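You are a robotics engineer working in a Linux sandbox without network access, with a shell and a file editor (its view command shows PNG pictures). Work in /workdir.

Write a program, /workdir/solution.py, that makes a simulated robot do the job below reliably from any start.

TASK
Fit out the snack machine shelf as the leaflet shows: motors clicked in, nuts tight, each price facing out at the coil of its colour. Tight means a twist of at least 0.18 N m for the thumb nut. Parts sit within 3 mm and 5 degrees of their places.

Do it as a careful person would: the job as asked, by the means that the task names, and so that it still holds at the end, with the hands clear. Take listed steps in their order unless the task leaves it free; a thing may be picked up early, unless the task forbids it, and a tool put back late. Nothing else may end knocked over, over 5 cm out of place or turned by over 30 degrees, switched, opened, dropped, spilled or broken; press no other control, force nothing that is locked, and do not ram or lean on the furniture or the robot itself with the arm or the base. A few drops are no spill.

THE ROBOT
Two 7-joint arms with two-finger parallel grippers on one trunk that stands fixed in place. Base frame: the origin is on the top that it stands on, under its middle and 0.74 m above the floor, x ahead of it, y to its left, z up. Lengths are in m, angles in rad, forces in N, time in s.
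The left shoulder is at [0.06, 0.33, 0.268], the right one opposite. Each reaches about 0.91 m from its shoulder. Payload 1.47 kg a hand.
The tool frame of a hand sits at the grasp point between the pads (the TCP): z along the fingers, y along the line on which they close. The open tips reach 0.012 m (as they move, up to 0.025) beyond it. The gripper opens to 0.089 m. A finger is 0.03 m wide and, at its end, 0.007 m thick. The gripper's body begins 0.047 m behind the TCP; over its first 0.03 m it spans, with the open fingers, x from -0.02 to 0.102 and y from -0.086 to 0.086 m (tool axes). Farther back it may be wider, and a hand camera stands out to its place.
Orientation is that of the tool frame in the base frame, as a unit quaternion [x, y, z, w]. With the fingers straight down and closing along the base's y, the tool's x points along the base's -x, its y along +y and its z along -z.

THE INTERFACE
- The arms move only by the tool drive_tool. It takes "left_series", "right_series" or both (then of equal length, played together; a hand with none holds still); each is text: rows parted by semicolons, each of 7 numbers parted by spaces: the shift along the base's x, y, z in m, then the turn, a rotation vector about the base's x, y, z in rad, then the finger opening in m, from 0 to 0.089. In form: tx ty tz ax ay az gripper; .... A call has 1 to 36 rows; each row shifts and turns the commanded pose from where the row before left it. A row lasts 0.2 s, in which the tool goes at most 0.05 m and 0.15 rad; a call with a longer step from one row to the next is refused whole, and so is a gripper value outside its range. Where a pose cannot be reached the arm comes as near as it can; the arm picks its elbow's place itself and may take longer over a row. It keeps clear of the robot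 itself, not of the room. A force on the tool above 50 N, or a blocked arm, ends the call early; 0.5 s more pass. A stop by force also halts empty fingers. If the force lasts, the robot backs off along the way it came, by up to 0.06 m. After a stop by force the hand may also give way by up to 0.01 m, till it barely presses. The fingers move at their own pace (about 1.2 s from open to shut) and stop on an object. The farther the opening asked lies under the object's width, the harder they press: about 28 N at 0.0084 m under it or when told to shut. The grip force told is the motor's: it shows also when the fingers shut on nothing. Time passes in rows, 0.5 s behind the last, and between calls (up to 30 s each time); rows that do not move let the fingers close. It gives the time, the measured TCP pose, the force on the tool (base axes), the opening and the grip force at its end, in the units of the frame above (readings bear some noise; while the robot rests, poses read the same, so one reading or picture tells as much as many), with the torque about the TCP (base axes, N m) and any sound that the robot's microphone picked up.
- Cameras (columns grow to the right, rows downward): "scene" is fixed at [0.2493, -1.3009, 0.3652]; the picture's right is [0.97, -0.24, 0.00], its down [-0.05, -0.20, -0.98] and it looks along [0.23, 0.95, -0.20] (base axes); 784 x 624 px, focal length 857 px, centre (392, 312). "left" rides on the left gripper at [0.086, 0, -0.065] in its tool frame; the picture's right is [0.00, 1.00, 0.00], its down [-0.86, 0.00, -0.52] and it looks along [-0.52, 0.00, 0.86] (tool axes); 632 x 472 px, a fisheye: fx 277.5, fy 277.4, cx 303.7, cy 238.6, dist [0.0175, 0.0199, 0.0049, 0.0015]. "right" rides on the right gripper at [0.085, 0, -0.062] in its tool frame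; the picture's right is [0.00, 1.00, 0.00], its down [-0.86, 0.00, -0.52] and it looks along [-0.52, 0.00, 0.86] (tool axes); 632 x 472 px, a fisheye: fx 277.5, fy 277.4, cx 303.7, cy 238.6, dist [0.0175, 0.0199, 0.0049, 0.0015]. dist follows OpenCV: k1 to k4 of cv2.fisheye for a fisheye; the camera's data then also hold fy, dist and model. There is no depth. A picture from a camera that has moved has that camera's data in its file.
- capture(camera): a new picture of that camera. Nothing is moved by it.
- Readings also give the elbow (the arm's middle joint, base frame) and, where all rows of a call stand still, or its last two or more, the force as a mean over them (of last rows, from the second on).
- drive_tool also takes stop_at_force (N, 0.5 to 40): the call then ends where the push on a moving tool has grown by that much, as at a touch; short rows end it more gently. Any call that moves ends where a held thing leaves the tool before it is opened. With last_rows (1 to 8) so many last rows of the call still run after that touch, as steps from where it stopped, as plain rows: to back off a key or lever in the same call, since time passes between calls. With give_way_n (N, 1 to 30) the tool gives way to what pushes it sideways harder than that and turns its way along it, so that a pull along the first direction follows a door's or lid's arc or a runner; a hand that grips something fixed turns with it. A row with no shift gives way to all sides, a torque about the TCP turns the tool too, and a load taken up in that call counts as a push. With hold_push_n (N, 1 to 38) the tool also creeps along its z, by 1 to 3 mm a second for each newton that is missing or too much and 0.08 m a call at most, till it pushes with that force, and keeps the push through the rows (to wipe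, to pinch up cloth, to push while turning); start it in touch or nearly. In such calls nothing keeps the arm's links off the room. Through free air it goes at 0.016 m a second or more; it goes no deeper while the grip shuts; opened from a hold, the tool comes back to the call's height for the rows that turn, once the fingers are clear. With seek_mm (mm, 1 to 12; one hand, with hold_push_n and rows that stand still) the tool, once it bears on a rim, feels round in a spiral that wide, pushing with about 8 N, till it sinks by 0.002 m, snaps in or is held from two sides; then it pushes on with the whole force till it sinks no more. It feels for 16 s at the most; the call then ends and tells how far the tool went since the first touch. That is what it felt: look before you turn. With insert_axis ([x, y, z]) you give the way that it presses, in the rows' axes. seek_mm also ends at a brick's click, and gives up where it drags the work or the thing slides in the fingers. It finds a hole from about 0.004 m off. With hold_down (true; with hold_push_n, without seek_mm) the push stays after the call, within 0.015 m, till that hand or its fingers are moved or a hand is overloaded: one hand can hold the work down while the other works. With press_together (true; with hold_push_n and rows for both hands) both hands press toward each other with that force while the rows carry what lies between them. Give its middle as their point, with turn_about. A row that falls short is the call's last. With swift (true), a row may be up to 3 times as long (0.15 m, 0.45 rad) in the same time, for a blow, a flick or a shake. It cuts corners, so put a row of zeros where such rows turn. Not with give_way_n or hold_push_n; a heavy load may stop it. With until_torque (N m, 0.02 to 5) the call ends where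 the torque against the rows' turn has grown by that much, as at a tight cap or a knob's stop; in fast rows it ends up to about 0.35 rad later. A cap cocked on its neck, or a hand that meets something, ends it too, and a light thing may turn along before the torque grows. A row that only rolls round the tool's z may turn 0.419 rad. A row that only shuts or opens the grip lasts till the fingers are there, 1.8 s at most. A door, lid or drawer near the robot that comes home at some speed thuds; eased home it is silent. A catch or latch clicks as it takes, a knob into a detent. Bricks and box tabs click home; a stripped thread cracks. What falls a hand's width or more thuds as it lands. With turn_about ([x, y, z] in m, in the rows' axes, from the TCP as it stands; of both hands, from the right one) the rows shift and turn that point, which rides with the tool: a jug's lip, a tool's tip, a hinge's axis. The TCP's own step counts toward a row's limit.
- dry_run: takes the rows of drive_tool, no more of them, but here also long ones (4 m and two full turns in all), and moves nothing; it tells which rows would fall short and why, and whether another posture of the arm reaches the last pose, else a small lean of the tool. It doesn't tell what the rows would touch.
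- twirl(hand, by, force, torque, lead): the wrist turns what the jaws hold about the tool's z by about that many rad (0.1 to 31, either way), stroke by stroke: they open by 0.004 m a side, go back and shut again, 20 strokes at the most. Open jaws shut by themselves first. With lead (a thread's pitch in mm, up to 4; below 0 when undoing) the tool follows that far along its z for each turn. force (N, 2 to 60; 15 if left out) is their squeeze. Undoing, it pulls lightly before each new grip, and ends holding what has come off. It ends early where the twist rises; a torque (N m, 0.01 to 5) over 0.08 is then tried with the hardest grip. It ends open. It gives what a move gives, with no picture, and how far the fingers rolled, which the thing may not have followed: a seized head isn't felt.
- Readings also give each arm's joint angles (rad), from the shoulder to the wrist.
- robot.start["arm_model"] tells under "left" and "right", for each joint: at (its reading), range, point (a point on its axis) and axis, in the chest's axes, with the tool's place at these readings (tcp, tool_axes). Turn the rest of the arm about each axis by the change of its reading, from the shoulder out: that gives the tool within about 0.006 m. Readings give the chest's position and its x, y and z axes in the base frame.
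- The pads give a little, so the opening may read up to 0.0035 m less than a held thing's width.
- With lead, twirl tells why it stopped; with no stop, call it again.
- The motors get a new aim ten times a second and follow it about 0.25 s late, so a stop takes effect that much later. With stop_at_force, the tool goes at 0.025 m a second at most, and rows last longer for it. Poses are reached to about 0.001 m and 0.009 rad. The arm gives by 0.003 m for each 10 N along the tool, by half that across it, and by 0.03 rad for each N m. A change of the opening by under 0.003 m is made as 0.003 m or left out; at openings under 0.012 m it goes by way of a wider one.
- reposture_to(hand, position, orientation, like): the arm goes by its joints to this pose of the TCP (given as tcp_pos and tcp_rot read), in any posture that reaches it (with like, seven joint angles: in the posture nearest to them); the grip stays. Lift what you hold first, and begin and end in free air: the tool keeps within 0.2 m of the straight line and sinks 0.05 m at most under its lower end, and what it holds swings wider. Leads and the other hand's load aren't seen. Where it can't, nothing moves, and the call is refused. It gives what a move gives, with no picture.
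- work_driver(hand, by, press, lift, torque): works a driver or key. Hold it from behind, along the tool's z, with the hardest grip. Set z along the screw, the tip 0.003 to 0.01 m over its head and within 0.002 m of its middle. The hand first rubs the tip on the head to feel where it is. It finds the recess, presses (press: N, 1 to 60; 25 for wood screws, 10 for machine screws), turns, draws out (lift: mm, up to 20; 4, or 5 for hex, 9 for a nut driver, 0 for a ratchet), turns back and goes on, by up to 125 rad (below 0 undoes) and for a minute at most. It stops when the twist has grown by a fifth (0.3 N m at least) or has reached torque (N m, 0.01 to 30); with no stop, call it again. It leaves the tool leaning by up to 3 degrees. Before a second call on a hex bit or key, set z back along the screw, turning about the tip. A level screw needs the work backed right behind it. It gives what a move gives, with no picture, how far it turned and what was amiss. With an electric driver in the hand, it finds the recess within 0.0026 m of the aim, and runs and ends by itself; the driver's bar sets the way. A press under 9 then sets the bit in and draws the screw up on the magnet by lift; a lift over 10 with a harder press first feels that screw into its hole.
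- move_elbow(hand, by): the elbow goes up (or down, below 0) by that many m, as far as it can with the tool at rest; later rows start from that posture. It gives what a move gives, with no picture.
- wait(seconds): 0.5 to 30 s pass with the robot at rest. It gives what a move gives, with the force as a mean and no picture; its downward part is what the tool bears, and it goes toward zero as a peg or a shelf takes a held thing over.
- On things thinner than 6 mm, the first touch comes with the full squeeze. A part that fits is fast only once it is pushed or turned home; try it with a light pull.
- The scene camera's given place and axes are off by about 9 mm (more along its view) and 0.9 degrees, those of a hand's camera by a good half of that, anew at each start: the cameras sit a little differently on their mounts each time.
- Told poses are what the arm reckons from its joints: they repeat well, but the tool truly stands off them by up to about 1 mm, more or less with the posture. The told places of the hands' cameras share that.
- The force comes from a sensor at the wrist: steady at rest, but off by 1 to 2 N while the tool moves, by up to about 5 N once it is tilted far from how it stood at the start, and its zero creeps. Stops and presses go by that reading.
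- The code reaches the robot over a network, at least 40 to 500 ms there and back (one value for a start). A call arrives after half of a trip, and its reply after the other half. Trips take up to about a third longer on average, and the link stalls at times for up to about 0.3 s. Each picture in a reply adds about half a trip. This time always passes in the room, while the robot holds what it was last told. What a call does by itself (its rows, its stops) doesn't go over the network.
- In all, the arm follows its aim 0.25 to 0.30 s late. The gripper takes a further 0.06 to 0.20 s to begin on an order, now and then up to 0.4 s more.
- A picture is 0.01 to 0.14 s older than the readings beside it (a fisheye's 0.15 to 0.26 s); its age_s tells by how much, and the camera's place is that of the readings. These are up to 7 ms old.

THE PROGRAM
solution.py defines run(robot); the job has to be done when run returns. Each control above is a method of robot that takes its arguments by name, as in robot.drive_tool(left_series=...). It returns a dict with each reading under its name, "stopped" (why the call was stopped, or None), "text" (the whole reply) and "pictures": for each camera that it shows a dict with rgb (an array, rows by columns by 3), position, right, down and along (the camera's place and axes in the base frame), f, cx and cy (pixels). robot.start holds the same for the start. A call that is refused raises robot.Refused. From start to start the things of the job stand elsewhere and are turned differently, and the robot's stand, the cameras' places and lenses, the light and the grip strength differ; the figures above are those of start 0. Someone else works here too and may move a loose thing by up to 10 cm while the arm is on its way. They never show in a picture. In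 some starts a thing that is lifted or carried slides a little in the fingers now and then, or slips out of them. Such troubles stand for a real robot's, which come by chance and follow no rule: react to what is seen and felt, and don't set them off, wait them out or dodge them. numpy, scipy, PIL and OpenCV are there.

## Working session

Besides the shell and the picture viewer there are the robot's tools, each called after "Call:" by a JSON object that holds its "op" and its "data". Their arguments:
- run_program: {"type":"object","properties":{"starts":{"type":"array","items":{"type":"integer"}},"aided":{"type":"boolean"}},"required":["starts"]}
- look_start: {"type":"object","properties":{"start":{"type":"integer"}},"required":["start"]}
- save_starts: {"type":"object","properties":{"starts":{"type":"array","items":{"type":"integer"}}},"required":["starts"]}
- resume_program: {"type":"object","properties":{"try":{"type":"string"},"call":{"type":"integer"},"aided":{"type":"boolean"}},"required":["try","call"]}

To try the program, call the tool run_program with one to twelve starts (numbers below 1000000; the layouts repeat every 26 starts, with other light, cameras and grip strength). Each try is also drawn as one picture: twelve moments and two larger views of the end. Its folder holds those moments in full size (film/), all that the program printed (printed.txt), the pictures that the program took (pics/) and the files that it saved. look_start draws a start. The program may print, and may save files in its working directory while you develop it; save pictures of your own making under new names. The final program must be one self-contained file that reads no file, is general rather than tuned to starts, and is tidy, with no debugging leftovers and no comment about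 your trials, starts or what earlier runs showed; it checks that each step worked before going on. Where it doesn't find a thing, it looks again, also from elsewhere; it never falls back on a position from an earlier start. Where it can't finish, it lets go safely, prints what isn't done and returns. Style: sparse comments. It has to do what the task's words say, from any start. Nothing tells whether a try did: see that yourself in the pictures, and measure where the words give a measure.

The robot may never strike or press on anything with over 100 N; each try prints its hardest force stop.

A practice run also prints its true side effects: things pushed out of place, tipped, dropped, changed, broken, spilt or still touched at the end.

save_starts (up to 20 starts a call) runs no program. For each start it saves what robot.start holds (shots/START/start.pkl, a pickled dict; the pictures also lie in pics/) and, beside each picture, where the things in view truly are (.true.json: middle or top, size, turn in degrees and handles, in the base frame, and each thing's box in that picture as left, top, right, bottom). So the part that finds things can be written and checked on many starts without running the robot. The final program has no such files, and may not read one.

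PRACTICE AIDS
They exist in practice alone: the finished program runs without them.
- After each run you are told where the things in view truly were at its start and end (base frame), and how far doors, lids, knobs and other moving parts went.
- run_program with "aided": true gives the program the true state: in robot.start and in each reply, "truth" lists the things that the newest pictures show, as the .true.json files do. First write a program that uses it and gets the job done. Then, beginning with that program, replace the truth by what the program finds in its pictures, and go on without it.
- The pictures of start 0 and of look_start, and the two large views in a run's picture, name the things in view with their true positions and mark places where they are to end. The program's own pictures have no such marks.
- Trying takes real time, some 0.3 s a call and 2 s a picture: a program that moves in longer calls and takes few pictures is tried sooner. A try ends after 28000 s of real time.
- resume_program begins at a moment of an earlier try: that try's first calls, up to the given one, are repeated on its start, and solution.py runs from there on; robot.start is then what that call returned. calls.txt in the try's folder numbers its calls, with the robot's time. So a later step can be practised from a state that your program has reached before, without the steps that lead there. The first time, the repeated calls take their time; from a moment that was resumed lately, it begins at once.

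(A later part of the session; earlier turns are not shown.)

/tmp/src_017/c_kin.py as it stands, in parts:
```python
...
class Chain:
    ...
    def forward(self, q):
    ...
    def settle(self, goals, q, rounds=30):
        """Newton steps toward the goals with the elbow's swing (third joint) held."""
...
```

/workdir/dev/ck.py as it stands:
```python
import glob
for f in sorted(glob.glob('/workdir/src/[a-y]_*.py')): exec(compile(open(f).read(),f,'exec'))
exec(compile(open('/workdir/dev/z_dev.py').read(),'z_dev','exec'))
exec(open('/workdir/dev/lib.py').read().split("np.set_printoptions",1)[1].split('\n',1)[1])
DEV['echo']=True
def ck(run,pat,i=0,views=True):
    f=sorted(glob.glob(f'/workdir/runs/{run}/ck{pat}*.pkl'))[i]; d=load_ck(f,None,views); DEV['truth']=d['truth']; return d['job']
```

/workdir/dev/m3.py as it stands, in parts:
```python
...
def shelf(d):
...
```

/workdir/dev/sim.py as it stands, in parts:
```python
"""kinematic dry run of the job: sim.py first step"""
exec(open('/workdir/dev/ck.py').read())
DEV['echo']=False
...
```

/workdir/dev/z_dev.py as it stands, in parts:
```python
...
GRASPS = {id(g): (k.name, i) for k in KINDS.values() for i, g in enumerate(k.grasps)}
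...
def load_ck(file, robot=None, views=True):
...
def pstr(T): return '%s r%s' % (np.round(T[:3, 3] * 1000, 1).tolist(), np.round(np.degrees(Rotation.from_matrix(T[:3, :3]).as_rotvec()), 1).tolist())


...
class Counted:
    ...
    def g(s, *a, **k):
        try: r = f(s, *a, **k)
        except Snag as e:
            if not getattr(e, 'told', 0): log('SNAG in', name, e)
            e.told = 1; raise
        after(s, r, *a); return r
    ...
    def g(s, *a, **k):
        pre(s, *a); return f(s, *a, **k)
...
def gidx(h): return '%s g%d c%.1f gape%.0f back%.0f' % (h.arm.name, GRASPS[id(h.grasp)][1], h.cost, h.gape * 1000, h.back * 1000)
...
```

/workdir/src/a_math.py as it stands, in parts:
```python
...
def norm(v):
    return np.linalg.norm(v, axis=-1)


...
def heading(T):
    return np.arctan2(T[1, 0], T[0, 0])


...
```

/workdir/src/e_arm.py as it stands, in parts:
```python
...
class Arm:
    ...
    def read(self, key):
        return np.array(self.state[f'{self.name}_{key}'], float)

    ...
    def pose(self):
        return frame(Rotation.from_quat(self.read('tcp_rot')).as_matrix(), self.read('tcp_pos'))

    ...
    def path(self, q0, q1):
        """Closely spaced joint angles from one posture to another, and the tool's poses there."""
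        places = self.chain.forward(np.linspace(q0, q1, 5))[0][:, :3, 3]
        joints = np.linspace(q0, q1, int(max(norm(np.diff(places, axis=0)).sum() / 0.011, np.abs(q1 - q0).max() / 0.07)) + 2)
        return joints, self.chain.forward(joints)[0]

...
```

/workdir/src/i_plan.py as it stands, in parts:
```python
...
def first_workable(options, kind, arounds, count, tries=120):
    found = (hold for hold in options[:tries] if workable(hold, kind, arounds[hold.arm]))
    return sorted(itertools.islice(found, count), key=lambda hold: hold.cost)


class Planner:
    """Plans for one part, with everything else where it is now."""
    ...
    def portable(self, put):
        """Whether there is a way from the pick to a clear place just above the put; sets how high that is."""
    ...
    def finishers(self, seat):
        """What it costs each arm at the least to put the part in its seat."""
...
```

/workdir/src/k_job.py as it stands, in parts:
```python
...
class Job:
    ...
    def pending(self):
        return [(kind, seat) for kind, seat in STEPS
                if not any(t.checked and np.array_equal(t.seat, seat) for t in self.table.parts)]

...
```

```bash
cd /workdir; ls runs/020_start10 | grep -E 'try|end'; awk '$1>=150 && $1<=315' runs/020_start10/log.txt | grep -v "snap \(left\|right\)" | cut -c1-220 | head -150
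```

```text
ck0067_try00.pkl
ck0091_try01.pkl
ck0133_try02.pkl
ck0152_try02.pkl
ck0175_try02.pkl
ck0176_try02.pkl
ck0177_try02.pkl
ck0178_try02.pkl
ck0200_try03.pkl
ck0218_try03.pkl
ck0227_try03.pkl
ck0242_try03.pkl
ck0266_try03.pkl
ck0291_try04.pkl
ck0313_try04.pkl
ck0314_end.pkl
150 t356 c73   . drive r 1r  [192.0, -705.2, 57.6] F [0.2, 1.6, 0.6] op 64.5   
151 t358 c73   . drive r 7r  [140.4, -734.8, 118.3] F [0.2, 1.3, -0.1] op 64.5   
152 t360 c73   . drive r 1r  [140.5, -734.9, 118.4] F [0.5, 0.8, -0.1] op 64.5   
152 t361 c73 ATTEMPT 2 motor
152 t361 c73 PLAN motor final pick right g0 c1.4 gape44 back85 put right g0 c8.4 gape44 back85 lift52
153 t361 c73   . repos r 1r  [202.7, -698.1, 155.4] F [-0.3, 0.8, 0.3] op 64.5   
154 t363 c73   . drive r 2r  [202.4, -698.6, 155.3] F [-0.3, 0.9, 0.1] op 50.4   
156 t366 c73 refit True motor [-0.0, -0.0, 0.9] [-1.5 -1.1  0. ] ERR [0.0, -2.0, -0.0] yaw0 tilt 0/0
157 t366 c73   . drive r 1r  [202.4, -698.6, 155.3] F [-0.5, 0.8, -0.1] op 44.3   
158 t368 c73   . drive r 16r {'stop_at_force': 5} [200.8, -700.4, 93.6] F [-0.2, 0.6, -0.4] op 44.3   
159 t373 c73   . drive r 12r {'stop_at_force': 5} [201.2, -699.9, 70.6] F [0.2, 1.3, 0.2] op 44.3   
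160 t376 c73   . drive r 1r  [201.3, -700.3, 71.0] F [-0.8, 0.4, 2.6] op 24.4   
161 t378 c73   . drive r 3r {'stop_at_force': 14} [200.7, -699.8, 82.3] F [0.0, 1.2, -0.8] op 24.4   
162 t379 c74   . drive r 1r  [201.2, -699.9, 106.5] F [0.1, 1.2, -0.6] op 24.4   
163 t380 c74   . repos r 1r  [259.9, -360.3, 127.4] F [-0.2, 0.8, -0.7] op 24.4   
164 t383 c74   . drive r 2r  [260.2, -360.4, 127.7] F [-0.2, 0.7, -0.5] op 24.4   
166 t386 c74 gauge_load  [-0.1 -0.5 -1. ] [-0.0, 0.3, 0.0] ERR [3.0, 1.0, 0.0] yaw-0 tilt 0/4
166 t386 c74 gauge_shelf 0.70 [1.3, -1.5, -0.0] r[-0.0, 0.0, -0.2] view [0.1 0.1 0.3]
167 t386 c74   . drive r 1r  [260.5, -359.7, 128.5] F [-0.1, 1.0, -0.9] op 24.4   
168 t388 c74   . drive r 9r {'stop_at_force': 5} [261.2, -359.6, 93.8] F [0.2, 0.7, -1.0] op 24.4   
169 t390 c74   . drive r 11r {'stop_at_force': 5} [261.9, -359.5, 84.1] F [-0.5, 1.1, -0.1] op 24.4  stopped in row 8 (right hand): the force on the tool changed by as much as was asked; the commanded pose now l 
170 t393 c74   . drive r 7r {'stop_at_force': 5} [262.0, -359.5, 84.1] F [-0.3, 1.2, 0.6] op 24.4  stopped in row 4 (right hand): the force on the tool changed by as much as was asked; the commanded pose now l 
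171 t395 c74   . drive r 7r {'stop_at_force': 5} [262.9, -359.5, 81.6] F [0.4, 0.8, -1.1] op 24.4  stopped in row 5 (right hand): the force on the tool changed by as much as was asked; the commanded pose now l 
171 t396 c74 lower short 5.6 off [ 0.1 -1.8  5.5]
172 t396 c74   . drive r 5r {'hold_push_n': 10, 'seek_mm': 4} [259.8, -361.5, 77.2] F [7.1, 1.9, 4.5] op 23.9   : [[1.0, 0.0, 0.0], [0.0, 1.0, -0.0001], [0.0, 0.0001, 1.0]]
173 t414 c74   . drive r 6r {'stop_at_force': 20} [259.8, -361.5, 77.2] F [7.2, 1.9, 4.3] op 23.9   
174 t416 c74   . drive r 3r  [254.8, -361.5, 85.3] F [0.6, 1.3, -0.9] op 23.9   
175 t418 c74   . drive r 2r  [259.8, -361.6, 83.2] F [-9.3, 4.2, 19.5] op 23.9   
175 t420 c74 SNAG in insert the arm fell short
175 t420 c74 ATTEMPT 2 motor
176 t421 c74 SNAG in bring no clear way
176 t421 c74 ATTEMPT 2 motor
177 t423 c74 SNAG in bring no clear way
177 t423 c74 ATTEMPT 2 motor
178 t425 c74 SNAG in bring no clear way
178 t425 c74 ATTEMPT 2 motor
180 t427 c74   . drive r 4r {'stop_at_force': 3} [259.7, -361.1, 82.0] F [0.0, 1.1, -1.3] op 24.4  stopped in row 2 (right hand): the force on the tool changed by as much as was asked; the commanded pose now l 
180 t428 c74 LOSE motor
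181 t428 c74   . drive r 1r  [259.8, -361.2, 82.5] F [0.2, 1.4, 0.3] op 43.7   
182 t430 c74   . drive r 7r  [257.5, -361.8, 167.9] F [0.2, 0.8, -0.1] op 43.7   
183 t432 c74   . drive r 1r  [257.5, -362.0, 167.6] F [0.1, 1.1, -0.1] op 49.6   
184 t434 c75   . repos r 1r  [266.9, -373.5, 168.5] F [-0.1, 0.9, 0.1] op 49.6   
185 t436 c75   . drive r 2r  [266.7, -373.4, 168.3] F [0.0, 0.8, 0.0] op 88.4   
187 t439 c75 search motor m432 l277 e0.64 c0.61 x457  ERR [2.0, 1.0, -2.0] yaw-1 tilt 0/0
187 t439 c75 PLAN motor final pick right g0 c5.7 gape44 back85 put right g0 c5.7 gape44 back85 lift0
188 t439 c75   . repos r 1r  [260.3, -359.2, 160.9] F [0.2, 1.0, 0.4] op 88.4   
189 t443 c75   . drive r 2r  [260.1, -359.2, 160.8] F [0.2, 1.1, -0.1] op 49.6   
191 t445 c76 refit True motor [0.0, -0.0, 0.0] [-0. -0.  0.] ERR [2.0, 1.0, -2.0] yaw-1 tilt 0/0
192 t445 c76   . drive r 1r  [260.1, -359.2, 160.8] F [0.2, 0.9, 0.1] op 43.7   
193 t447 c76   . drive r 16r {'stop_at_force': 5} [260.3, -359.2, 99.9] F [0.6, 1.2, 0.7] op 43.7   
194 t452 c76   . drive r 13r {'stop_at_force': 5} [261.1, -359.1, 76.0] F [0.4, 1.0, 3.5] op 43.7   
195 t455 c76   . drive r 1r  [261.8, -359.3, 77.4] F [0.3, 2.4, 5.1] op 24.4   
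196 t457 c76   . drive r 6r {'stop_at_force': 20} [260.0, -358.6, 76.5] F [-2.4, 2.5, 1.6] op 23.9 snap stopped in row 5 (right hand): the force on the tool changed by as much as was asked; the commanded pose now l 
197 t459 c76   . drive r 1r  [260.1, -358.6, 76.6] F [-1.2, 3.2, 0.4] op 23.9   
198 t460 c76   . drive r 1r  [260.0, -358.5, 76.7] F [0.6, 1.5, -0.3] op 44.3   
199 t462 c76   . drive r 8r  [259.8, -359.5, 161.8] F [0.7, 1.4, 0.2] op 44.3   
200 t464 c76   . drive r 1r  [259.8, -359.6, 161.5] F [0.4, 1.0, 0.2] op 50.4   
200 t466 c76 ATTEMPT 3 motor
200 t466 c78 PLAN motor rest pick right g34 c0.9 gape64 back85 put right g34 c17.1 gape64 back85 lift24
201 t466 c78   . repos r 1r  [176.3, -441.9, 113.1] F [0.3, 1.1, 0.3] op 50.4   
202 t470 c78   . drive r 2r  [176.7, -441.8, 113.3] F [0.3, 1.5, 0.4] op 64.5   
204 t473 c78 refit True motor [0.0, 0.0, -0.2] [-0.3 -0.7 -0. ] ERR [2.0, -0.0, -1.0] yaw0 tilt 90/90
205 t473 c78   . drive r 1r  [176.7, -441.8, 113.3] F [0.2, 1.3, 0.4] op 64.5   
206 t475 c78   . drive r 16r {'stop_at_force': 5} [161.6, -415.9, 60.8] F [0.3, 1.3, 0.1] op 64.5   
207 t479 c78   . drive r 12r {'stop_at_force': 5} [156.8, -404.0, 41.1] F [0.1, 0.9, 0.4] op 64.5   
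208 t482 c78   . drive r 1r  [156.8, -404.2, 41.2] F [0.3, 0.9, 0.7] op 39.9   
209 t485 c78   . drive r 4r {'stop_at_force': 14} [156.3, -404.1, 52.5] F [0.1, 1.3, -0.8] op 39.9   
210 t487 c78   . drive r 14r  [155.4, -712.2, 64.6] F [0.0, 1.8, -0.8] op 39.9   
212 t492 c78 gauge_load  [0.6 0.1 1.1] [0.0, 1.4, -0.0] ERR [-0.0, -1.0, -0.0] yaw-0 tilt 91/90
213 t492 c78   . drive r 1r  [155.3, -712.4, 66.5] F [-0.1, 1.0, -1.0] op 39.9   
214 t494 c78   . drive r 3r {'stop_at_force': 3} [155.2, -711.9, 58.6] F [-0.4, 1.1, -0.9] op 39.9   
215 t495 c78   . drive r 11r {'stop_at_force': 3} [155.9, -711.7, 42.2] F [-0.1, 1.2, 0.4] op 39.9  stopped in row 11 (right hand): the force on the tool changed by as much as was asked; the commanded pose now  
215 t498 c78 lower short -0.1 off [ 0.  -0.3 -0.1]
216 t498 c78   . drive r 1r  [155.9, -711.7, 42.1] F [0.0, 1.2, 0.1] op 64.5   
217 t500 c78   . drive r 7r  [194.8, -733.8, 114.7] F [0.5, 0.9, 0.0] op 64.5   
218 t502 c78   . drive r 1r  [194.7, -733.8, 114.7] F [0.2, 0.8, 0.0] op 64.5   
218 t504 c78 ATTEMPT 3 motor
218 t504 c88 PLAN motor rest pick right g43 c3.7 gape64 back85 put right g43 c14.9 gape64 back85 lift24
219 t504 c88   . repos r 1r  [356.5, -467.1, 114.2] F [-0.1, 0.9, 0.3] op 64.5   
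220 t518 c88   . drive r 2r  [356.5, -467.1, 114.3] F [-0.1, 1.1, 0.5] op 64.5   
222 t520 c89 refit True motor [0.0, -0.0, -0.8] [ 1.6 -1.3 -0. ] ERR [2.0, -1.0, -1.0] yaw-1 tilt 90/90
223 t520 c89   . drive r 1r  [356.5, -467.1, 114.2] F [0.0, 0.8, 0.3] op 64.5   
224 t522 c89   . drive r 17r {'stop_at_force': 5} [388.4, -471.8, 60.9] F [0.4, 1.0, 0.3] op 64.5   
225 t526 c89   . drive r 12r {'stop_at_force': 5} [400.7, -473.2, 40.6] F [0.4, 1.0, -0.1] op 64.5   
226 t530 c89   . drive r 1r  [400.7, -473.5, 40.8] F [0.6, 1.1, 0.0] op 39.9   
227 t532 c89   . drive r 4r {'stop_at_force': 14} [400.5, -473.5, 53.1] F [0.2, 1.0, -0.9] op 39.9   
227 t533 c89 SNAG in bring no clear way
227 t533 c89 ATTEMPT 3 motor
229 t535 c89   ! reposture_to REFUSED it found no way there; nothing moved
230 t535 c89   . drive r 5r  [399.6, -473.4, 74.7] F [0.8, 1.2, -0.9] op 39.9   
232 t539 c89 gauge_load  [ 6.8 -0.5  4.1] [0.2, 12.4, 0.4] ERR [-1.0, -1.0, -7.0] yaw-1 tilt 78/90
233 t539 c89   . drive r 2r  [398.7, -472.2, 81.1] F [0.5, 1.1, -1.2] op 39.9   
234 t541 c89   . drive r 5r {'stop_at_force': 3} [398.9, -472.4, 64.3] F [-0.2, 1.3, -1.0] op 39.9   
235 t543 c89   . drive r 12r {'stop_at_force': 3} [398.7, -473.2, 42.7] F [0.1, 1.6, -0.8] op 39.9   
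235 t546 c89 lower short -3.3 off [-0.2 -0.  -3.3]
236 t546 c89   . drive r 1r  [398.6, -473.1, 42.7] F [-0.2, 1.5, 0.1] op 64.5   
237 t548 c89   . drive r 8r  [341.4, -465.6, 106.4] F [0.3, 1.0, 0.2] op 64.5   
238 t551 c89   . drive r 1r  [341.6, -465.5, 106.2] F [0.7, 1.2, -0.1] op 64.5   
238 t552 c99 PLAN motor rest pick right g43 c3.8 gape64 back85 put right g43 c15.4 gape64 back85 lift24
239 t552 c99   . repos r 1r  [357.9, -467.3, 113.4] F [0.8, 1.7, 0.1] op 64.5   
240 t566 c99   . drive r 2r  [358.1, -467.6, 113.7] F [0.7, 1.7, 0.1] op 64.5   
242 t568 c99 refit False motor [0.0, 0.0, 0.0] [0. 0. 0.] ERR [-6.0, -1.0, -1.0] yaw-2 tilt 90/90
242 t568 c99 LOSE motor
242 t568 c99 SNAG in size_up something has moved
242 t568 c99 ATTEMPT 3 motor
242 t568 c100 search motor m628 l423 e0.84 c0.83 x395  ERR [2.0, -1.0, -0.0] yaw-1 tilt 90/90
242 t568 c111 PLAN motor rest pick right g92 c3.8 gape64 back45 put right g92 c14.2 gape64 back85 lift24
243 t568 c114   . repos l 1r  [252.5, 382.1, 419.6] F [0.2, -0.5, 0.3] op 88.8   
244 t586 c114   . drive l 2r  [252.9, 382.0, 419.8] F [0.2, -0.4, 0.2] op 88.8   
245 t587 c114   . repos r 1r  [359.9, -467.9, 105.9] F [0.0, 1.3, -0.1] op 64.5   
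246 t590 c114   . drive r 3r  [359.4, -468.1, 69.9] F [-0.1, 1.3, -0.2] op 64.5   
248 t594 c114 refit True motor [0.0, -0.0, 0.0] [-0.5 -1.3 -0. ] ERR [2.0, -3.0, -0.0] yaw-1 tilt 90/90
249 t594 c114   . drive r 1r  [359.3, -467.7, 70.0] F [0.0, 1.3, -0.2] op 64.5   
250 t596 c114   . drive r 6r {'stop_at_force': 5} [374.5, -471.4, 54.8] F [0.4, 1.4, -0.1] op 64.5   
251 t598 c114   . drive r 13r {'stop_at_force': 5} [391.2, -473.2, 38.1] F [-0.1, 1.1, 0.1] op 64.5   
252 t601 c114   . drive r 1r  [391.1, -473.3, 38.2] F [-0.2, 1.2, 0.0] op 39.9   
253 t604 c114   . drive r 3r {'stop_at_force': 14} [391.0, -473.8, 49.6] F [0.3, 2.1, -1.2] op 39.9   
254 t605 c114   . drive r 4r  [390.2, -473.4, 139.9] F [0.3, 1.5, -1.3] op 39.9   
255 t608 c114   ! reposture_to REFUSED it found no way there; nothing moved
256 t608 c115   . drive r 16r  [505.1, -144.7, 165.0] F [0.5, 1.7, -1.6] op 39.9   
257 t613 c115   . repos r 1r  [552.5, 19.8, 79.1] F [-0.6, 1.1, -1.1] op 39.9   
258 t615 c115   . drive r 2r  [551.0, 21.2, 78.7] F [-0.1, 1.4, -1.4] op 39.9   
260 t618 c115 gauge_load  [-0.2 -0.2 -0.1] [-0.0, 0.0, 0.0] ERR [2.0, -1.0, 1.0] yaw-1 tilt 0/0
261 t618 c115   . drive r 1r  [551.1, 21.2, 78.4] F [-0.2, 1.2, -1.6] op 39.9   
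262 t620 c115   . drive r 3r {'stop_at_force': 3} [551.1, 21.1, 70.5] F [-0.3, 1.1, -1.1] op 39.9   
263 t622 c115   . drive r 11r {'stop_at_force': 3} [551.7, 21.6, 55.4] F [-0.2, 0.9, -0.1] op 39.9  stopped in row 11 (right hand): the force on the tool changed by as much as was asked; the commanded pose now  
263 t625 c115 lower short 1.1 off [ 0.6 -0.5  1.1]
264 t625 c115   . drive r 1r  [551.2, 20.7, 55.6] F [0.2, 1.4, -0.3] op 64.5   
265 t626 c115   . drive r 8r  [507.2, 63.1, 114.8] F [-0.4, 1.5, -0.2] op 64.5   
266 t629 c115   . drive r 1r  [507.6, 62.9, 114.9] F [-0.3, 1.6, 0.0] op 64.5   
266 t630 c115 ATTEMPT 3 motor
266 t630 c115 PLAN motor final pick left g0 c1.4 gape44 back85 put left g0 c6.4 gape44 back85 lift52
267 t630 c116   . repos r 1r  [286.0, -556.4, 440.0] F [-0.1, 1.6, -0.1] op 64.5   
268 t634 c116   . drive r 2r  [286.3, -556.2, 440.0] F [0.5, 1.3, -0.1] op 64.5   
269 t636 c116   . repos l 1r  [559.2, 13.0, 154.6] F [0.0, -0.5, 0.0] op 88.8   
270 t640 c116   . drive l 2r  [559.1, 13.0, 154.7] F [0.2, -0.4, 0.1] op 50.0   
272 t644 c116 refit True motor [-0.0, -0.0, 0.1] [-0.4  0.4 -0. ] ERR [1.0, -1.0, -0.0] yaw-0 tilt 0/0
273 t644 c116   . drive l 1r  [559.1, 13.0, 154.7] F [0.2, -0.5, 0.2] op 44.1   
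274 t646 c116   . drive l 16r {'stop_at_force': 5} [558.3, 13.6, 94.5] F [0.1, -0.5, 0.0] op 44.1   
275 t650 c116   . drive l 13r {'stop_at_force': 5} [559.3, 13.7, 70.7] F [0.3, -0.5, 0.2] op 44.1   
276 t653 c116   . drive l 1r  [559.4, 13.7, 70.6] F [0.3, -0.4, 0.2] op 23.9   
277 t655 c116   . drive l 3r {'stop_at_force': 14} [559.3, 13.8, 81.7] F [-0.1, -0.2, -1.3] op 23.9   
278 t656 c116   . drive l 21r  [264.6, -286.5, 127.6] F [0.2, -0.5, -0.8] op 23.9   
280 t663 c116 gauge_load  [-0.1 -0.  -0.1] [-0.0, 0.0, 0.0] ERR [-0.0, -0.0, -0.0] yaw-0 tilt 0/0
280 t663 c116 gauge_shelf 0.52 [-1.4, 0.1, 0.0] r[0.0, -0.0, -0.0] view [-0.1 -0.   0.1]
281 t663 c116   . drive l 1r  [263.8, -287.8, 128.4] F [0.1, -0.5, -1.1] op 23.9   
282 t665 c116   . drive l 9r {'stop_at_force': 5} [264.5, -287.6, 94.4] F [0.1, -0.6, -0.9] op 23.9   
283 t668 c116   . drive l 12r {'stop_at_force': 5} [264.2, -288.2, 84.4] F [-0.1, -0.9, 0.2] op 23.9  stopped in row 10 (left hand): the force on the tool changed by as much as was asked; the commanded pose now l 
283 t671 c116 lower short 8.0 off [-0.2  0.2  8. ]
284 t671 c117   . drive l 5r {'hold_push_n': 10, 'seek_mm': 4} [259.6, -287.9, 77.8] F [0.8, 0.0, 0.9] op 23.9  stopped in row 5 (left hand): it sank and bears again, or is held from two sides; the commanded pose is now 
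```

```bash
cd /workdir; cat > dev/t12.py <<'EOF'
exec(open('/workdir/dev/ck.py').read())
import time
job=ck('020_start10','0313_try04',views=False); tb=job.table
for a in tb.arms.values(): print(a.name, a.joints, pstr(a.pose), a.chain.range.T)
for t in tb.things: print(t.kind.name, np.round(t.middle*1000), t.seat is not None, t.lost, round(np.degrees(heading(t.pose))), {k if k is None else (k[0].name,GRASPS[id(k[1])][1]):v for k,v in t.failures.items()})
print(tb.walls, tb.sides)
kind,seat=job.pending()[0]; seated=tb.shelf.pose@seat
th=[t for t in tb.parts if t.kind is kind and t.seat is None][0]
pl=Planner(tb,th)
picks=pl.picks(th.pose,[g for g in kind.grasps if g.firm],16)
print([(gidx(p),np.round(p.q,2)) for p in picks])
print(pl.finishers(seated))
puts=pl.puts([(p,seated,0) for p in picks])
print([(p.arm.name,GRASPS[id(p.grasp)][1],p.cost,np.round(p.q,2)) for p in puts])
w=first_workable(puts,kind,pl.arounds,8)
print([gidx(p) for p in w])
for p in w: print(pl.portable(p), p.pick.reached, p.lift)
EOF
OMP_NUM_THREADS=1 python3 dev/t12.py
```

```text
left [ 1.03 -0.45  0.01  1.86  0.    1.74 -0.01] [219.7, 52.7, 440.0] r[155.7, -90.3, -0.2] [[-3.05 -2.02 -3.05 -0.05 -3.05 -1.66 -3.05]
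 [ 3.05  2.06  3.05  3.16  3.05  3.11  3.05]]
right [ 1.04  1.35 -1.45  3.15 -0.64 -0.48  2.19] [178.6, -632.1, 80.7] r[82.8, -96.2, 48.0] [[-3.05 -2.02 -3.05 -0.05 -3.05 -1.66 -3.05]
 [ 3.05  2.06  3.05  3.16  3.05  3.11  3.05]]
mast [-25.   0. 400.] False False 0 {}
column [ 48. 330. 165.] False False 0 {}
column [  48. -330.  165.] False False 0 {}
shelf [ 370. -293.   38.] False False 87 {}
leaflet [ 670. -320.  131.] False False -87 {}
red coil [378. -46.  27.] False False -88 {}
yellow coil [353.  47.  27.] False False -84 {}
green coil [ 370. -130.   27.] False False -90 {}
motor [ 272. -289.   34.] True False 87 {('right', 43): 0.0, ('right', 92): 0.0, ('left', 0): 0.0}
motor [ 269. -361.   34.] True False 87 {('right', 92): 0.0, ('right', 0): 0.0}
motor [ 165. -725.   29.] False False -9 {('right', 34): 0.0, ('right', 43): 0.0, None: 1.2}
red price tag [ 408. -559.   21.] False False -83 {}
yellow price tag [ 299. -572.   21.] False False -83 {}
green price tag [ 354. -566.   21.] False False -83 {}
cover [ 486. -536.   10.] False False 94 {}
thumb nut [ 392. -658.    8.] False False 23 {}
thumb nut [ 133. -534.    8.] False False 1 {}
holder [ 354. -566.    8.] False False -83 {}
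rack [439. 180.  11.] False False -117 {}
divider [ 391. -258.   34.] True False 87 {('left', 0): 0.0}
divider [ 388. -330.   34.] True False 87 {('right', 1): 0.0}
[[ 1.    0.    0.82]
 [ 0.    1.    0.52]
 [-0.   -1.    1.12]] [[ 1.    0.    0.79]
 [ 0.    1.    0.4 ]
 [-1.    0.    0.05]
 [-0.   -1.    1.  ]]
[('right g0 c1.4 gape44 back85', array([-1.3 ,  0.06,  0.  ,  2.49,  0.  ,  0.59,  1.99])), ('right g1 c1.4 gape44 back85', array([-1.3 ,  0.06,  0.  ,  2.49, -0.  ,  0.59, -1.15]))]
{<__main__.Arm object at 0x7fde559b3770>: np.float64(1.8910032417624059), <__main__.Arm object at 0x7fde550f5e50>: np.float64(1.9674641178164716)}
[('right', 0, np.float64(3.960364823977242), array([ 0.5 , -0.56,  0.  ,  3.04, -0.  ,  0.67,  2.11])), ('right', 1, np.float64(3.9666819474685053), array([ 0.5 , -0.56,  0.  ,  3.04, -0.  ,  0.67, -1.03]))]
['right g0 c5.3 gape44 back85', 'right g1 c5.3 gape44 back85']
False False 0.052000000000000005
False False 0.052000000000000005
```

```bash
cd /workdir; awk '$1>=284 && $1<=315' runs/020_start10/log.txt | grep -v "snap \(left\|right\)" | cut -c1-220 | head -50; ls runs/020_start10 | grep -v "^ck\|^v0"; sed -n 295,315p runs/020_start10/calls.txt | cut -c1-400
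```

```text
284 t671 c117   . drive l 5r {'hold_push_n': 10, 'seek_mm': 4} [259.6, -287.9, 77.8] F [0.8, 0.0, 0.9] op 23.9  stopped in row 5 (left hand): it sank and bears again, or is held from two sides; the commanded pose is now 
285 t680 c117   . drive l 6r {'stop_at_force': 20} [260.0, -288.8, 77.3] F [-2.1, 8.3, 17.5] op 23.9   
286 t682 c117   . drive l 3r  [259.8, -288.4, 77.8] F [0.3, 0.1, 1.1] op 23.9   
287 t683 c117   . drive l 10r {'stop_at_force': 32} [261.1, -287.9, 76.0] F [0.0, 0.1, 0.5] op 23.9 snap stopped in row 10 (left hand): the force on the tool changed by as much as was asked; the commanded pose now l 
288 t686 c117   . drive l 1r  [261.1, -287.9, 76.0] F [1.9, -2.2, -0.6] op 23.9   
289 t687 c117   . drive l 1r  [259.8, -288.3, 76.3] F [0.1, -0.4, 0.0] op 44.3   
290 t689 c117   . drive l 7r  [258.1, -288.1, 160.6] F [0.3, -0.5, -0.4] op 44.3   
291 t691 c117   . drive l 1r  [258.0, -288.2, 160.6] F [0.2, -0.4, 0.0] op 50.4   
291 t693 c117 ATTEMPT 4 motor
291 t693 c125 PLAN motor rest pick right g43 c1.2 gape64 back85 put right g43 c9.0 gape64 back85 lift24
292 t693 c126   . repos l 1r  [219.7, 53.4, 440.3] F [-0.3, -0.5, 0.2] op 50.4   
293 t704 c126   . drive l 2r  [219.7, 52.7, 440.0] F [-0.2, -0.6, 0.2] op 50.4   
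294 t706 c126   . repos r 1r  [105.0, -682.4, 113.7] F [0.5, 1.1, -0.2] op 64.5   
295 t710 c126   . drive r 2r  [105.5, -682.3, 113.6] F [0.4, 0.9, 0.0] op 64.5   
297 t712 c126 refit True motor [0.0, 0.0, 0.1] [ 0.7 -1.3  0. ] ERR [1.0, -3.0, -0.0] yaw-0 tilt 90/90
298 t712 c126   . drive r 1r  [105.5, -682.2, 113.6] F [0.3, 1.0, -0.3] op 64.5   
299 t714 c126   . drive r 16r {'stop_at_force': 5} [131.7, -699.0, 61.8] F [0.2, 1.3, -0.1] op 64.5   
300 t718 c126   . drive r 14r {'stop_at_force': 5} [143.1, -706.2, 40.0] F [0.3, 0.6, -0.5] op 64.5   
301 t722 c126   . drive r 1r  [143.0, -705.8, 39.7] F [0.4, 1.0, 0.1] op 39.9   
302 t724 c126   . drive r 3r {'stop_at_force': 14} [143.1, -705.7, 51.7] F [0.0, 1.1, -1.2] op 39.9   
303 t726 c126   . drive r 3r  [142.6, -705.8, 122.2] F [-0.1, 1.1, -1.0] op 39.9   
304 t728 c126   ! reposture_to REFUSED it found no way there; nothing moved
305 t728 c126   . drive r 28r  [167.8, -705.1, 61.6] F [-0.1, 0.8, -1.1] op 39.9   
307 t736 c126 gauge_load  [ 0.  -0.  -0.1] [-0.0, 0.0, -0.0] ERR [-0.0, -3.0, 1.0] yaw-1 tilt 1/1
308 t736 c126   . drive r 1r  [167.4, -705.9, 61.0] F [0.0, 1.2, -1.3] op 39.9   
309 t738 c126   . drive r 3r {'stop_at_force': 3} [167.3, -705.9, 53.0] F [0.0, 0.8, -1.6] op 39.9   
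310 t739 c126   . drive r 11r {'stop_at_force': 3} [167.9, -705.5, 37.9] F [0.0, 1.2, -0.2] op 39.9  stopped in row 11 (right hand): the force on the tool changed by as much as was asked; the commanded pose now  
310 t742 c126 lower short 0.8 off [-0.1  0.   0.8]
311 t742 c126   . drive r 1r  [168.0, -705.5, 37.9] F [-0.4, 1.0, -0.6] op 64.5   
312 t744 c126   . drive r 7r  [178.3, -631.8, 80.9] F [-0.1, 0.9, -0.7] op 64.5   
313 t748 c126   . drive r 1r  [178.6, -632.1, 80.7] F [0.0, 0.9, -0.7] op 64.5   
313 t750 c126 ATTEMPT 4 motor
313 t750 c156 SNAG in plan no way to take it
313 t750 c156 ATTEMPT 4 motor
313 t750 c187 SNAG in plan no way to take it
313 t750 c187 ATTEMPT 4 motor
313 t750 c215 SNAG in plan no way to take it
313 t750 c215 ATTEMPT 4 motor
313 t750 c243 SNAG in plan no way to take it
313 t750 c243 ATTEMPT 4 motor
313 t750 c270 SNAG in plan no way to take it
313 t750 c270 ATTEMPT 4 motor
313 t750 c301 SNAG in plan no way to take it
313 t750 c301 ATTEMPT 4 motor
313 t750 c329 SNAG in plan no way to take it
313 t750 c329 ATTEMPT 4 motor
313 t750 c357 SNAG in plan no way to take it
313 t750 c357 ATTEMPT 4 motor
313 t750 c385 SNAG in plan no way to take it
313 t750 c385 ATTEMPT 4 motor
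calls.txt
film
film.png
log.txt
model.pkl
pics
printed.txt
solution.py
295 712.7 s capture
296 714.1 s drive_tool
297 718.5 s drive_tool
298 722.2 s drive_tool
299 724.5 s drive_tool
300 726.0 s drive_tool
301 727.7 s drive_tool
302 734.6 s drive_tool
303 736.0 s wait
304 736.4 s capture
305 737.8 s drive_tool
306 739.4 s drive_tool
307 742.4 s drive_tool
308 744.2 s drive_tool
309 748.4 s drive_tool
310 749.5 s drive_tool
311 782.0 s drive_tool
```

```bash
cd /workdir; cat > dev/t13.py <<'EOF'
exec(open('/workdir/dev/ck.py').read())
import sys
for f in sorted(glob.glob('/workdir/runs/020_start10/ck0*')):
    n=int(os.path.basename(f)[2:6])
    if 130<n<320:
        d=load_ck(f,None,False); tb=d['job'].table
        print(os.path.basename(f), *[np.round(a.joints,2) for a in tb.arms.values()])
EOF
OMP_NUM_THREADS=1 python3 dev/t13.py
```

```text
ck0133_snap.pkl [ 0.75 -0.46  0.03  1.86  0.01  1.73  1.29] [-0.35 -0.16  0.02  2.57  0.7   1.09  0.78]
ck0133_try02.pkl [ 0.75 -0.46  0.03  1.86  0.01  1.73  1.29] [-0.35 -0.16  0.02  2.57  0.7   1.09  0.78]
ck0138_snap.pkl [ 0.75 -0.46  0.03  1.86  0.01  1.73  1.29] [-0.11  0.17 -0.01  2.31 -0.32  1.4   2.86]
ck0146_snap.pkl [ 0.74 -0.46  0.03  1.86  0.01  1.73  1.29] [-1.07  0.36 -0.52  2.19  0.85  1.3   0.48]
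ck0152_try02.pkl [ 0.74 -0.46  0.03  1.86  0.01  1.73  1.29] [-1.15  0.37 -0.58  2.04  0.75  1.46  0.49]
ck0156_snap.pkl [ 0.74 -0.46  0.03  1.86  0.01  1.73  1.29] [-1.22 -0.15  0.02  2.43  0.    0.86 -0.17]
ck0166_snap.pkl [ 0.74 -0.46  0.03  1.86  0.01  1.73  1.29] [-0.6  -1.05  0.52  3.03  0.49  1.14  1.08]
ck0175_try02.pkl [ 0.74 -0.46  0.03  1.86  0.01  1.73  1.29] [ 0.12 -0.88 -0.44  3.14 -0.43  0.86  1.72]
ck0176_try02.pkl [ 0.74 -0.46  0.03  1.86  0.01  1.73  1.29] [ 0.12 -0.88 -0.44  3.14 -0.43  0.86  1.73]
ck0177_try02.pkl [ 0.74 -0.46  0.03  1.86  0.01  1.73  1.29] [ 0.12 -0.88 -0.44  3.14 -0.43  0.86  1.73]
ck0178_try02.pkl [ 0.74 -0.46  0.03  1.86  0.01  1.73  1.29] [ 0.12 -0.88 -0.44  3.14 -0.43  0.86  1.73]
ck0187_snap.pkl [ 0.74 -0.46  0.03  1.86  0.01  1.73  1.29] [-0.27 -1.    0.02  2.96  0.07  1.16  2.07]
ck0191_snap.pkl [ 0.74 -0.46  0.03  1.86  0.01  1.73  1.29] [-0.67 -1.12  0.51  2.95  0.48  1.29  1.05]
ck0200_try03.pkl [ 0.74 -0.46  0.03  1.86  0.01  1.73  1.29] [-0.49 -1.05  0.35  2.96  0.31  1.23  1.19]
ck0204_snap.pkl [ 0.74 -0.46  0.03  1.86  0.01  1.73  1.29] [-0.88 -0.45 -0.02  2.82  0.09  1.29  0.15]
ck0212_snap.pkl [ 0.74 -0.46  0.03  1.86  0.01  1.73  1.28] [-0.97  0.33 -0.2   2.13 -0.27  1.13 -0.48]
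ck0218_try03.pkl [ 0.74 -0.46  0.03  1.86  0.01  1.73  1.28] [-0.97  0.36 -0.14  1.92 -0.25  1.34 -0.46]
ck0222_snap.pkl [ 0.74 -0.46  0.03  1.86  0.01  1.73  1.28] [-0.34 -0.51  0.01  3.05  0.9   0.13  2.08]
ck0227_try03.pkl [ 0.74 -0.46  0.03  1.86  0.01  1.73  1.28] [ 1.23 -0.45 -1.54  2.9   0.84 -0.42  1.99]
ck0232_snap.pkl [ 0.74 -0.46  0.03  1.86  0.01  1.73  1.28] [ 0.94 -0.36 -1.21  2.9   0.97 -0.3   1.94]
ck0242_snap.pkl [ 0.74 -0.46  0.03  1.86  0.01  1.73  1.28] [-0.31 -0.5   0.    3.05  0.9   0.11  2.1 ]
ck0242_try03.pkl [ 0.74 -0.46  0.03  1.86  0.01  1.73  1.28] [-0.31 -0.5   0.    3.05  0.9   0.11  2.1 ]
ck0248_snap.pkl [-0.28 -0.85  0.01  2.15  0.    1.84  1.29] [-0.52  0.24 -0.37  3.11 -0.71 -0.99 -0.08]
ck0260_snap.pkl [-0.28 -0.85  0.01  2.15  0.01  1.84  1.29] [ 0.86  0.69  0.    1.63 -0.91  1.1  -0.96]
ck0266_try03.pkl [-0.28 -0.85  0.01  2.15  0.01  1.84  1.29] [ 0.95  0.66  0.04  1.57 -0.86  1.24 -0.96]
ck0272_snap.pkl [ 0.53  0.47  0.04  1.62 -0.02  1.04 -1.74] [-0.76 -0.45 -0.02  1.86 -0.    1.74 -1.29]
ck0280_snap.pkl [ 1.22  0.72  0.04  1.3  -0.03  1.12 -0.35] [-0.76 -0.45 -0.02  1.86 -0.    1.74 -1.29]
ck0291_try04.pkl [ 1.23  0.69  0.06  1.26 -0.07  1.19 -0.32] [-0.76 -0.45 -0.02  1.86 -0.    1.74 -1.29]
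ck0297_snap.pkl [ 1.04 -0.45  0.01  1.86  0.    1.74 -0.01] [-1.57 -0.29 -0.04  2.78  0.9   0.58  1.3 ]
ck0307_snap.pkl [ 1.04 -0.45  0.01  1.86  0.    1.74 -0.01] [-0.9   0.65  0.1   2.83  0.81 -1.31  0.23]
ck0313_try04.pkl [ 1.03 -0.45  0.01  1.86  0.    1.74 -0.01] [ 1.04  1.35 -1.45  3.15 -0.64 -0.48  2.19]
ck0314_end.pkl [ 1.03 -0.45  0.01  1.86  0.    1.74 -0.01] [ 1.78  1.02 -2.68  3.15 -1.16  0.3   1.81]
```

```bash
cd /workdir; cat > dev/t13.py <<'EOF'
exec(open('/workdir/dev/ck.py').read())
job=ck('020_start10','0313_try04',views=False); tb=job.table; a=tb.arms['right']
for q4 in (2.6,2.8,2.9,2.95,3.0,3.05,3.1,3.15):
    T,p,ax=a.chain.forward(np.array([0,-0.5,0,q4,0,1,0.])); print(q4, norm(p[0,5]-p[0,1]), norm(p[0,4]-p[0,0]))
print(np.round(p[0]-p[0,0],3), np.round(ax[0],2), T[0,:3,3]-p[0,0])
for q in ([-0.6,-1.05,0.52,3.03,0.49,1.14,1.08],[0.12,-0.88,-0.44,3.14,-0.43,0.86,1.72],[-0.27,-1.,0.02,2.96,0.07,1.16,2.07]):
    T,p,ax=a.chain.forward(np.array(q)); print(T[0,:3,3], norm(p[0,5]-p[0,1]))
    for q3 in (-0.8,-0.4,0,0.4,0.8):
        s=np.array(q); s[0]-=(q3-s[2])*0.8; s[2]=q3; r,f=a.chain.settle(T,s[None]); print('  ',q3,f,np.round(r[0],2))
EOF
OMP_NUM_THREADS=1 python3 dev/t13.py; cat dev/sim.py | head -80; cat dev/simall.sh
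```

```text
2.6 0.2980285336020539 0.2980285336020539
2.8 0.24022135664019728 0.2402213566401973
2.9 0.21067920960012979 0.21067920960012984
2.95 0.19581989575148673 0.19581989575148676
3.0 0.18093904457919185 0.18093904457919185
3.05 0.16607306077612344 0.16607306077612347
3.1 0.1512689543936171 0.15126895439361712
3.15 0.1365898439208544 0.13658984392085444
[[ 0.    0.    0.  ]
 [ 0.    0.    0.  ]
 [-0.14 -0.    0.26]
 [-0.09 -0.    0.28]
 [ 0.14  0.    0.02]
 [ 0.14  0.    0.02]
 [ 0.15 -0.   -0.1 ]] [[ 0.    0.    1.  ]
 [ 0.    1.    0.  ]
 [-0.48  0.    0.88]
 [-0.    1.   -0.  ]
 [ 0.47  0.   -0.88]
 [ 0.    1.    0.  ]
 [-0.49 -0.   -0.87]] [ 0.08 -0.   -0.24]
[ 0.26 -0.36  0.13] 0.1720091431466218
   -0.8 [ True] [ 0.6  -1.24 -0.8   2.99 -0.78  1.34  2.11]
   -0.4 [ True] [ 0.19 -1.01 -0.4   3.04 -0.39  1.1   1.77]
   0 [ True] [-0.15 -0.96  0.    3.05 -0.01  1.04  1.47]
   0.4 [ True] [-0.49 -1.01  0.4   3.04  0.37  1.1   1.17]
   0.8 [ True] [-0.89 -1.24  0.8   2.99  0.77  1.34  0.83]
[ 0.26 -0.36  0.08] 0.13951722230260324
   -0.8 [ True] [ 0.39 -1.01 -0.8   3.11 -0.78  1.02  1.96]
   -0.4 [ True] [ 0.09 -0.87 -0.4   3.14 -0.39  0.85  1.69]
   0 [ True] [-0.16 -0.84  0.    3.15  0.02  0.81  1.43]
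   0.4 [ True] [-0.42 -0.87  0.4   3.14  0.42  0.86  1.17]
   0.8 [ True] [-0.72 -1.02  0.8   3.1   0.81  1.03  0.9 ]
[ 0.27 -0.37  0.17] 0.19284415281670111
   -0.8 [ True] [ 0.69 -1.4  -0.8   2.89 -0.77  1.53  2.87]
   -0.4 [ True] [ 0.16 -1.07 -0.4   2.95 -0.33  1.21  2.42]
   0 [ True] [-0.25 -1.    0.    2.96  0.05  1.16  2.09]
   0.4 [ True] [-0.67 -1.07  0.4   2.94  0.42  1.25  1.75]
   0.8 [ True] [-1.24 -1.43  0.8   2.88  0.84  1.63  1.31]
"""kinematic dry run of the job: sim.py first step"""
exec(open('/workdir/dev/ck.py').read())
DEV['echo']=False
class Sim:
    class Refused(Exception): pass
    def __init__(s,start): s.start=start; s.time=0; s.notes=[]
    def attach(s,tb):
        s.tb=tb; s.q={n:a.joints for n,a in tb.arms.items()}; s.cmd={n:a.aim for n,a in tb.arms.items()}; s.op={n:float(a.read('opening')) for n,a in tb.arms.items()}; s.width=.02
    def reply(s,h,**k):
        T=s.cmd[h]; return {'time':s.time,'stopped':None,h+'_tcp_pos':T[:3,3],h+'_tcp_rot':Rotation.from_matrix(T[:3,:3]).as_quat(),h+'_joint angles':s.q[h],h+'_opening':s.op[h],h+'_wrist_force':np.zeros(3),**k}
    def check(s,h,poses,qs,what):
        a=s.tb.arms[h]; ar=s.tb.around(a,getattr(s,'target',None)); ar.floor=0
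        g=min(ar.hand_gap(T,s.op[h]) for T in poses); l=ar.links_gap(a.links(np.array(qs))).min(); m=1
        if a.load:
            sh=a.load.kind.shape
            for T in poses:
                P=ar.points[:,np.abs(ar.points[0]-T[0,3])<.2].T; P=carry(inv(T@a.load.pose),P); P=P[norm(P-sh.middle)<sh.radius+.01]
                if len(P): m=min(m,sh.gap(P).min(),*([cKDTree(sh.wire).query(P)[0].min()-.002] if len(sh.wire) else []))
        if g<.001 or l<0 or m<.002: s.notes.append('%s(%s h%.0f l%.0f m%.0f)'%(what,h[0],g*1e3,l*1e3,min(m,.099)*1e3))
    def drive_tool(s,left_series=None,right_series=None,**o):
        for h,ser in(('left',left_series),('right',right_series)):
            if not ser: continue
            a=s.tb.arms[h]; poses=[]; qs=[]; rows=np.array([r.split() for r in ser.split(';')],float)
            assert len(rows)<=36 and norm(rows[:,:3]).max()<=.05 and norm(rows[:,3:6]).max()<=.15
            for r in rows:
                T=s.cmd[h]; N=frame(Rotation.from_rotvec(r[3:6]).as_matrix()@T[:3,:3],T[:3,3]+r[:3])
                for P in between(T,N,.008,.05):
                    q,ok=a.chain.settle(P[None],s.q[h][None])
                    if not ok[0] or a.chain.room(q).min()<0: s.notes.append('UNREACH%s'%q[0].round(1)); return s.reply(h,stopped='unreachable')
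                    s.q[h]=q[0]; poses.append(P); qs.append(q[0])
                s.cmd[h]=N; s.time+=.2
            if not o and norm(poses[0][:3,3]-poses[-1][:3,3])>.03 and norm(poses[0][:2,3]-poses[-1][:2,3])>.004:
                k=[i for i,P in enumerate(poses) if norm(P[:2,3]-poses[0][:2,3])>.002]
                s.check(h,[poses[i] for i in k],[qs[i] for i in k],'drive')
            s.op[h]=rows[-1,6] or s.width
            return s.reply(h,heard='snap')
    def reposture_to(s,hand,position,orientation,like):
        a=s.tb.arms[hand]; qs=np.linspace(s.q[hand],like,40); s.check(hand,a.chain.forward(qs)[0],qs,'repos')
        s.cmd[hand]=frame(Rotation.from_quat(orientation).as_matrix(),position); s.q[hand]=np.array(like); s.time+=3; return s.reply(hand)
    def twirl(s,hand,**k): return s.reply(hand,stopped='the torque asked for')
    def wait(s,seconds): return {'stopped':None}
def stub():
    def vf(s,t,v=None):
        if t.kind in THIN: s.views=[]; s.look(t.middle,.16+.4*t.kind.shape.radius,t.pose[:3,:3]@(X if t.kind is DIVIDER else -Y)); s.robot.notes.append('v%.1f'%abs((s.last.pose@MOUNT)[:3,2]@t.pose[:3,:3]@(X if t.kind is DIVIDER else -Y)))
        t.checked=True
    Table.verify=vf; Table.line_up=lambda *a:None
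    def sv(e,seat,push,th):
        if e.kind in THIN:
            v=e.table.side_view(e.arm); e.table.robot.notes.append('s%.1f/%.0f'%(abs((v.arm_pose@MOUNT)[:3,2]@e.arm.pose[:3,1]),100*norm((v.arm_pose@MOUNT)[:3,3]-e.arm.pose[:3,3])) if v else 'NOSIDE')
    before(Errand,'lower',sv)
    Table.snap=lambda s,a:(setattr(s,'last',a),type('V',(),dict(error=np.zeros(6),arm=a,arm_pose=a.pose)))[1]
    Table.refit=lambda *a:True; Table.audit=Table.gauge_load=lambda *a:None
    def gs(s,v):
        for t in s.parts:
            if t.seat is not None: t.pose=s.shelf.pose@t.seat
    Table.gauge_shelf=gs
    def pre(e): r=e.table.robot; r.width=e.pick.grasp.width; r.target=e.thing
    before(Errand,'take',pre)
    spy(Job,'plan',lambda s,r,*a:s.table.robot.notes.append('%s%.0f'%(r[0].arm.name[0].upper() if r[1] else r[0].arm.name[0],r[0].put.cost)))
def from_survey(f):
    n=int(f.split('start')[1].split('/')[0]); cams,views,things,D=load_fitted(f); cache=f.replace('survey','sides')
    if not os.path.exists(cache):
        sv=[v for v in views if v.name[1]=='s']
        for v in sv: develop(v,(v.scenery([])[1]!=UNSEEN)&(norm(ground(v)-(.35,-.25))<.5))
        pickle.dump(table_sides(sv,np.array([(.06,.33),(.06,-.33)])),open(cache,'wb'))
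    r=Sim(pickle.load(open(f'/workdir/shots/{n}/start.pkl','rb'))); job=Job.__new__(Job); _job(job,r); tb=job.table; tb.sides=pickle.load(open(cache,'rb'))
    th=[true_thing(t) for t in D['truth']]; th=[t for i,t in enumerate(th) if t.kind not in(RACK,HOLDER) and not any(u.kind is t.kind and norm(u.middle-t.middle)<.01 for u in th[:i])]
    dv=[t for t in th if t.kind is DIVIDER]; tg=[t for t in th if t.kind in TAGS.values()]
    tb.parts=[t for t in th if t.kind not in(SHELF,LEAFLET)]; tb.shelf=[t for t in th if t.kind is SHELF][0]; lf=[t for t in th if t.kind is LEAFLET][0]
    if dv: th.append(Thing(RACK,planar(*np.mean([t.pose[:2,3] for t in dv],0),heading(dv[0].pose))))
    th.append(Thing(HOLDER,planar(*np.median([t.middle[:2] for t in tg],0),heading(tg[0].pose))))
    tb.things+=th; tb.stocked=True; tb.floor=0; tb.walls=walls_round(tb.sides); r.attach(tb); return n,job
def from_ck(f):
    r=Sim(None); job=load_ck(f,r,False)['job']; job.table.views=[]; r.attach(job.table); return int(f.split('start')[1].split('/')[0]),job
def dry(n,job,until=14):
    tb=job.table; r=tb.robot; out=[]; t0=time.time(); builtins.print,pr=(lambda *a:r.notes.append('['+str(a[0]).split(': ')[-1]+']')),print
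    while job.done<until:
        kind,seat=STEPS[job.done]; r.notes=[]
        try:
            for _ in range(5):
#!/bin/bash
cd /workdir; export OMP_NUM_THREADS=1; (timeout 1500 python3 dev/sim.py 0 2 $1 > /tmp/a.txt 2>&1 & timeout 1500 python3 dev/sim.py 1 2 $1 > /tmp/b.txt 2>&1; wait); (grep -h "^[0-9]" /tmp/a.txt /tmp/b.txt | sort -n; grep -v "^[0-9]" /tmp/a.txt | tail -4;  grep -v "^[0-9]" /tmp/b.txt | tail -4) | cut -c1-420
```

```bash
cd /workdir; grep -h -B3 -A3 "SNAG in tighten" runs/020_start4/log.txt runs/020_start7/log.txt | cut -c1-330; grep -h twirl runs/020_start1/log.txt | cut -c1-330; cat runs/020_start4/printed.txt
```

```text
387 t986 c189   . twirl r 1r  [464.6, -81.0, 97.9] F [-1.2, 0.1, -0.1] op 36.0   fingers rolled: 9.006|strokes: 5
388 t1026 c189   . drive r 1r {'stop_at_force': 8} [465.7, -81.1, 99.4] F [-1.2, 0.2, -0.4] op 36.0   
389 t1027 c189   . twirl r 1r  [464.2, -82.0, 104.1] F [-1.3, -0.1, 0.0] op 84.8   fingers rolled: 9.006|strokes: 5
389 t1083 c189 SNAG in tighten the nut does not get tight
389 t1083 c189 ATTEMPT 10 thumb nut
390 t1085 c189 LOSE thumb nut
391 t1085 c189   . drive r 1r  [464.2, -82.0, 104.1] F [-1.1, -0.1, 0.1] op 84.8   
--
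410 t1050 c132   . twirl r 1r  [423.5, -49.6, 100.4] F [0.2, 0.4, 1.2] op 36.3   fingers rolled: 9.006|strokes: 5
411 t1092 c132   . drive r 2r {'stop_at_force': 8} [423.7, -48.6, 100.7] F [-1.7, -2.5, 3.6] op 35.9   
412 t1093 c132   . twirl r 1r  [424.8, -50.4, 99.6] F [1.2, -1.1, -1.7] op 56.1   fingers rolled: 9.006|strokes: 5
412 t1140 c132 SNAG in tighten the nut does not get tight
412 t1140 c132 ATTEMPT 10 thumb nut
413 t1141 c132 LOSE thumb nut
414 t1141 c132   . drive r 1r  [424.8, -50.4, 99.6] F [1.1, -1.1, -1.6] op 56.1   
373 t748 c113   . twirl r 1r  [469.9, -76.0, 101.1] F [-0.8, -0.1, 0.4] op 38.7   fingers rolled: 9.006|strokes: 4
375 t780 c113   . twirl r 1r  [470.1, -76.0, 97.4] F [-0.3, -0.6, 0.6] op 38.5   fingers rolled: 9.006|strokes: 4
377 t820 c113   . twirl r 1r  [469.4, -75.3, 98.3] F [-0.6, 1.6, 0.9] op 38.0   fingers rolled: 9.006|strokes: 4
379 t860 c113   . twirl r 1r  [470.9, -75.3, 98.0] F [-1.8, 1.9, 0.3] op 38.0   fingers rolled: 9.006|strokes: 5
381 t901 c113   . twirl r 1r  [469.8, -76.1, 99.1] F [-0.5, -0.3, 0.3] op 38.5  the twist at the wrist rose to the torque asked for fingers rolled: 1.484|strokes: 3|stopped: the twist at the wrist rose to the torque asked for
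403 t952 c114   . twirl r 1r  [466.8, -147.9, 100.1] F [-0.8, -0.6, 0.1] op 38.5   fingers rolled: 9.006|strokes: 4
405 t983 c114   . twirl r 1r  [467.1, -148.7, 99.3] F [-0.5, -0.6, 0.0] op 38.0   fingers rolled: 9.006|strokes: 4
407 t1024 c114   . twirl r 1r  [467.0, -148.5, 98.4] F [-0.8, -2.7, 0.4] op 36.7   fingers rolled: 9.006|strokes: 5
409 t1064 c115   . twirl r 1r  [467.1, -148.5, 98.1] F [0.0, -2.8, 0.0] op 36.7   fingers rolled: 9.006|strokes: 5
411 t1105 c115   . twirl r 1r  [467.3, -147.2, 99.9] F [-0.8, -0.6, 0.0] op 37.2  the twist at the wrist rose to the torque asked for fingers rolled: 1.484|strokes: 3|stopped: the twist at the wrist rose to the torque asked for
thumb nut: the nut does not get tight
All parts are fitted.
```

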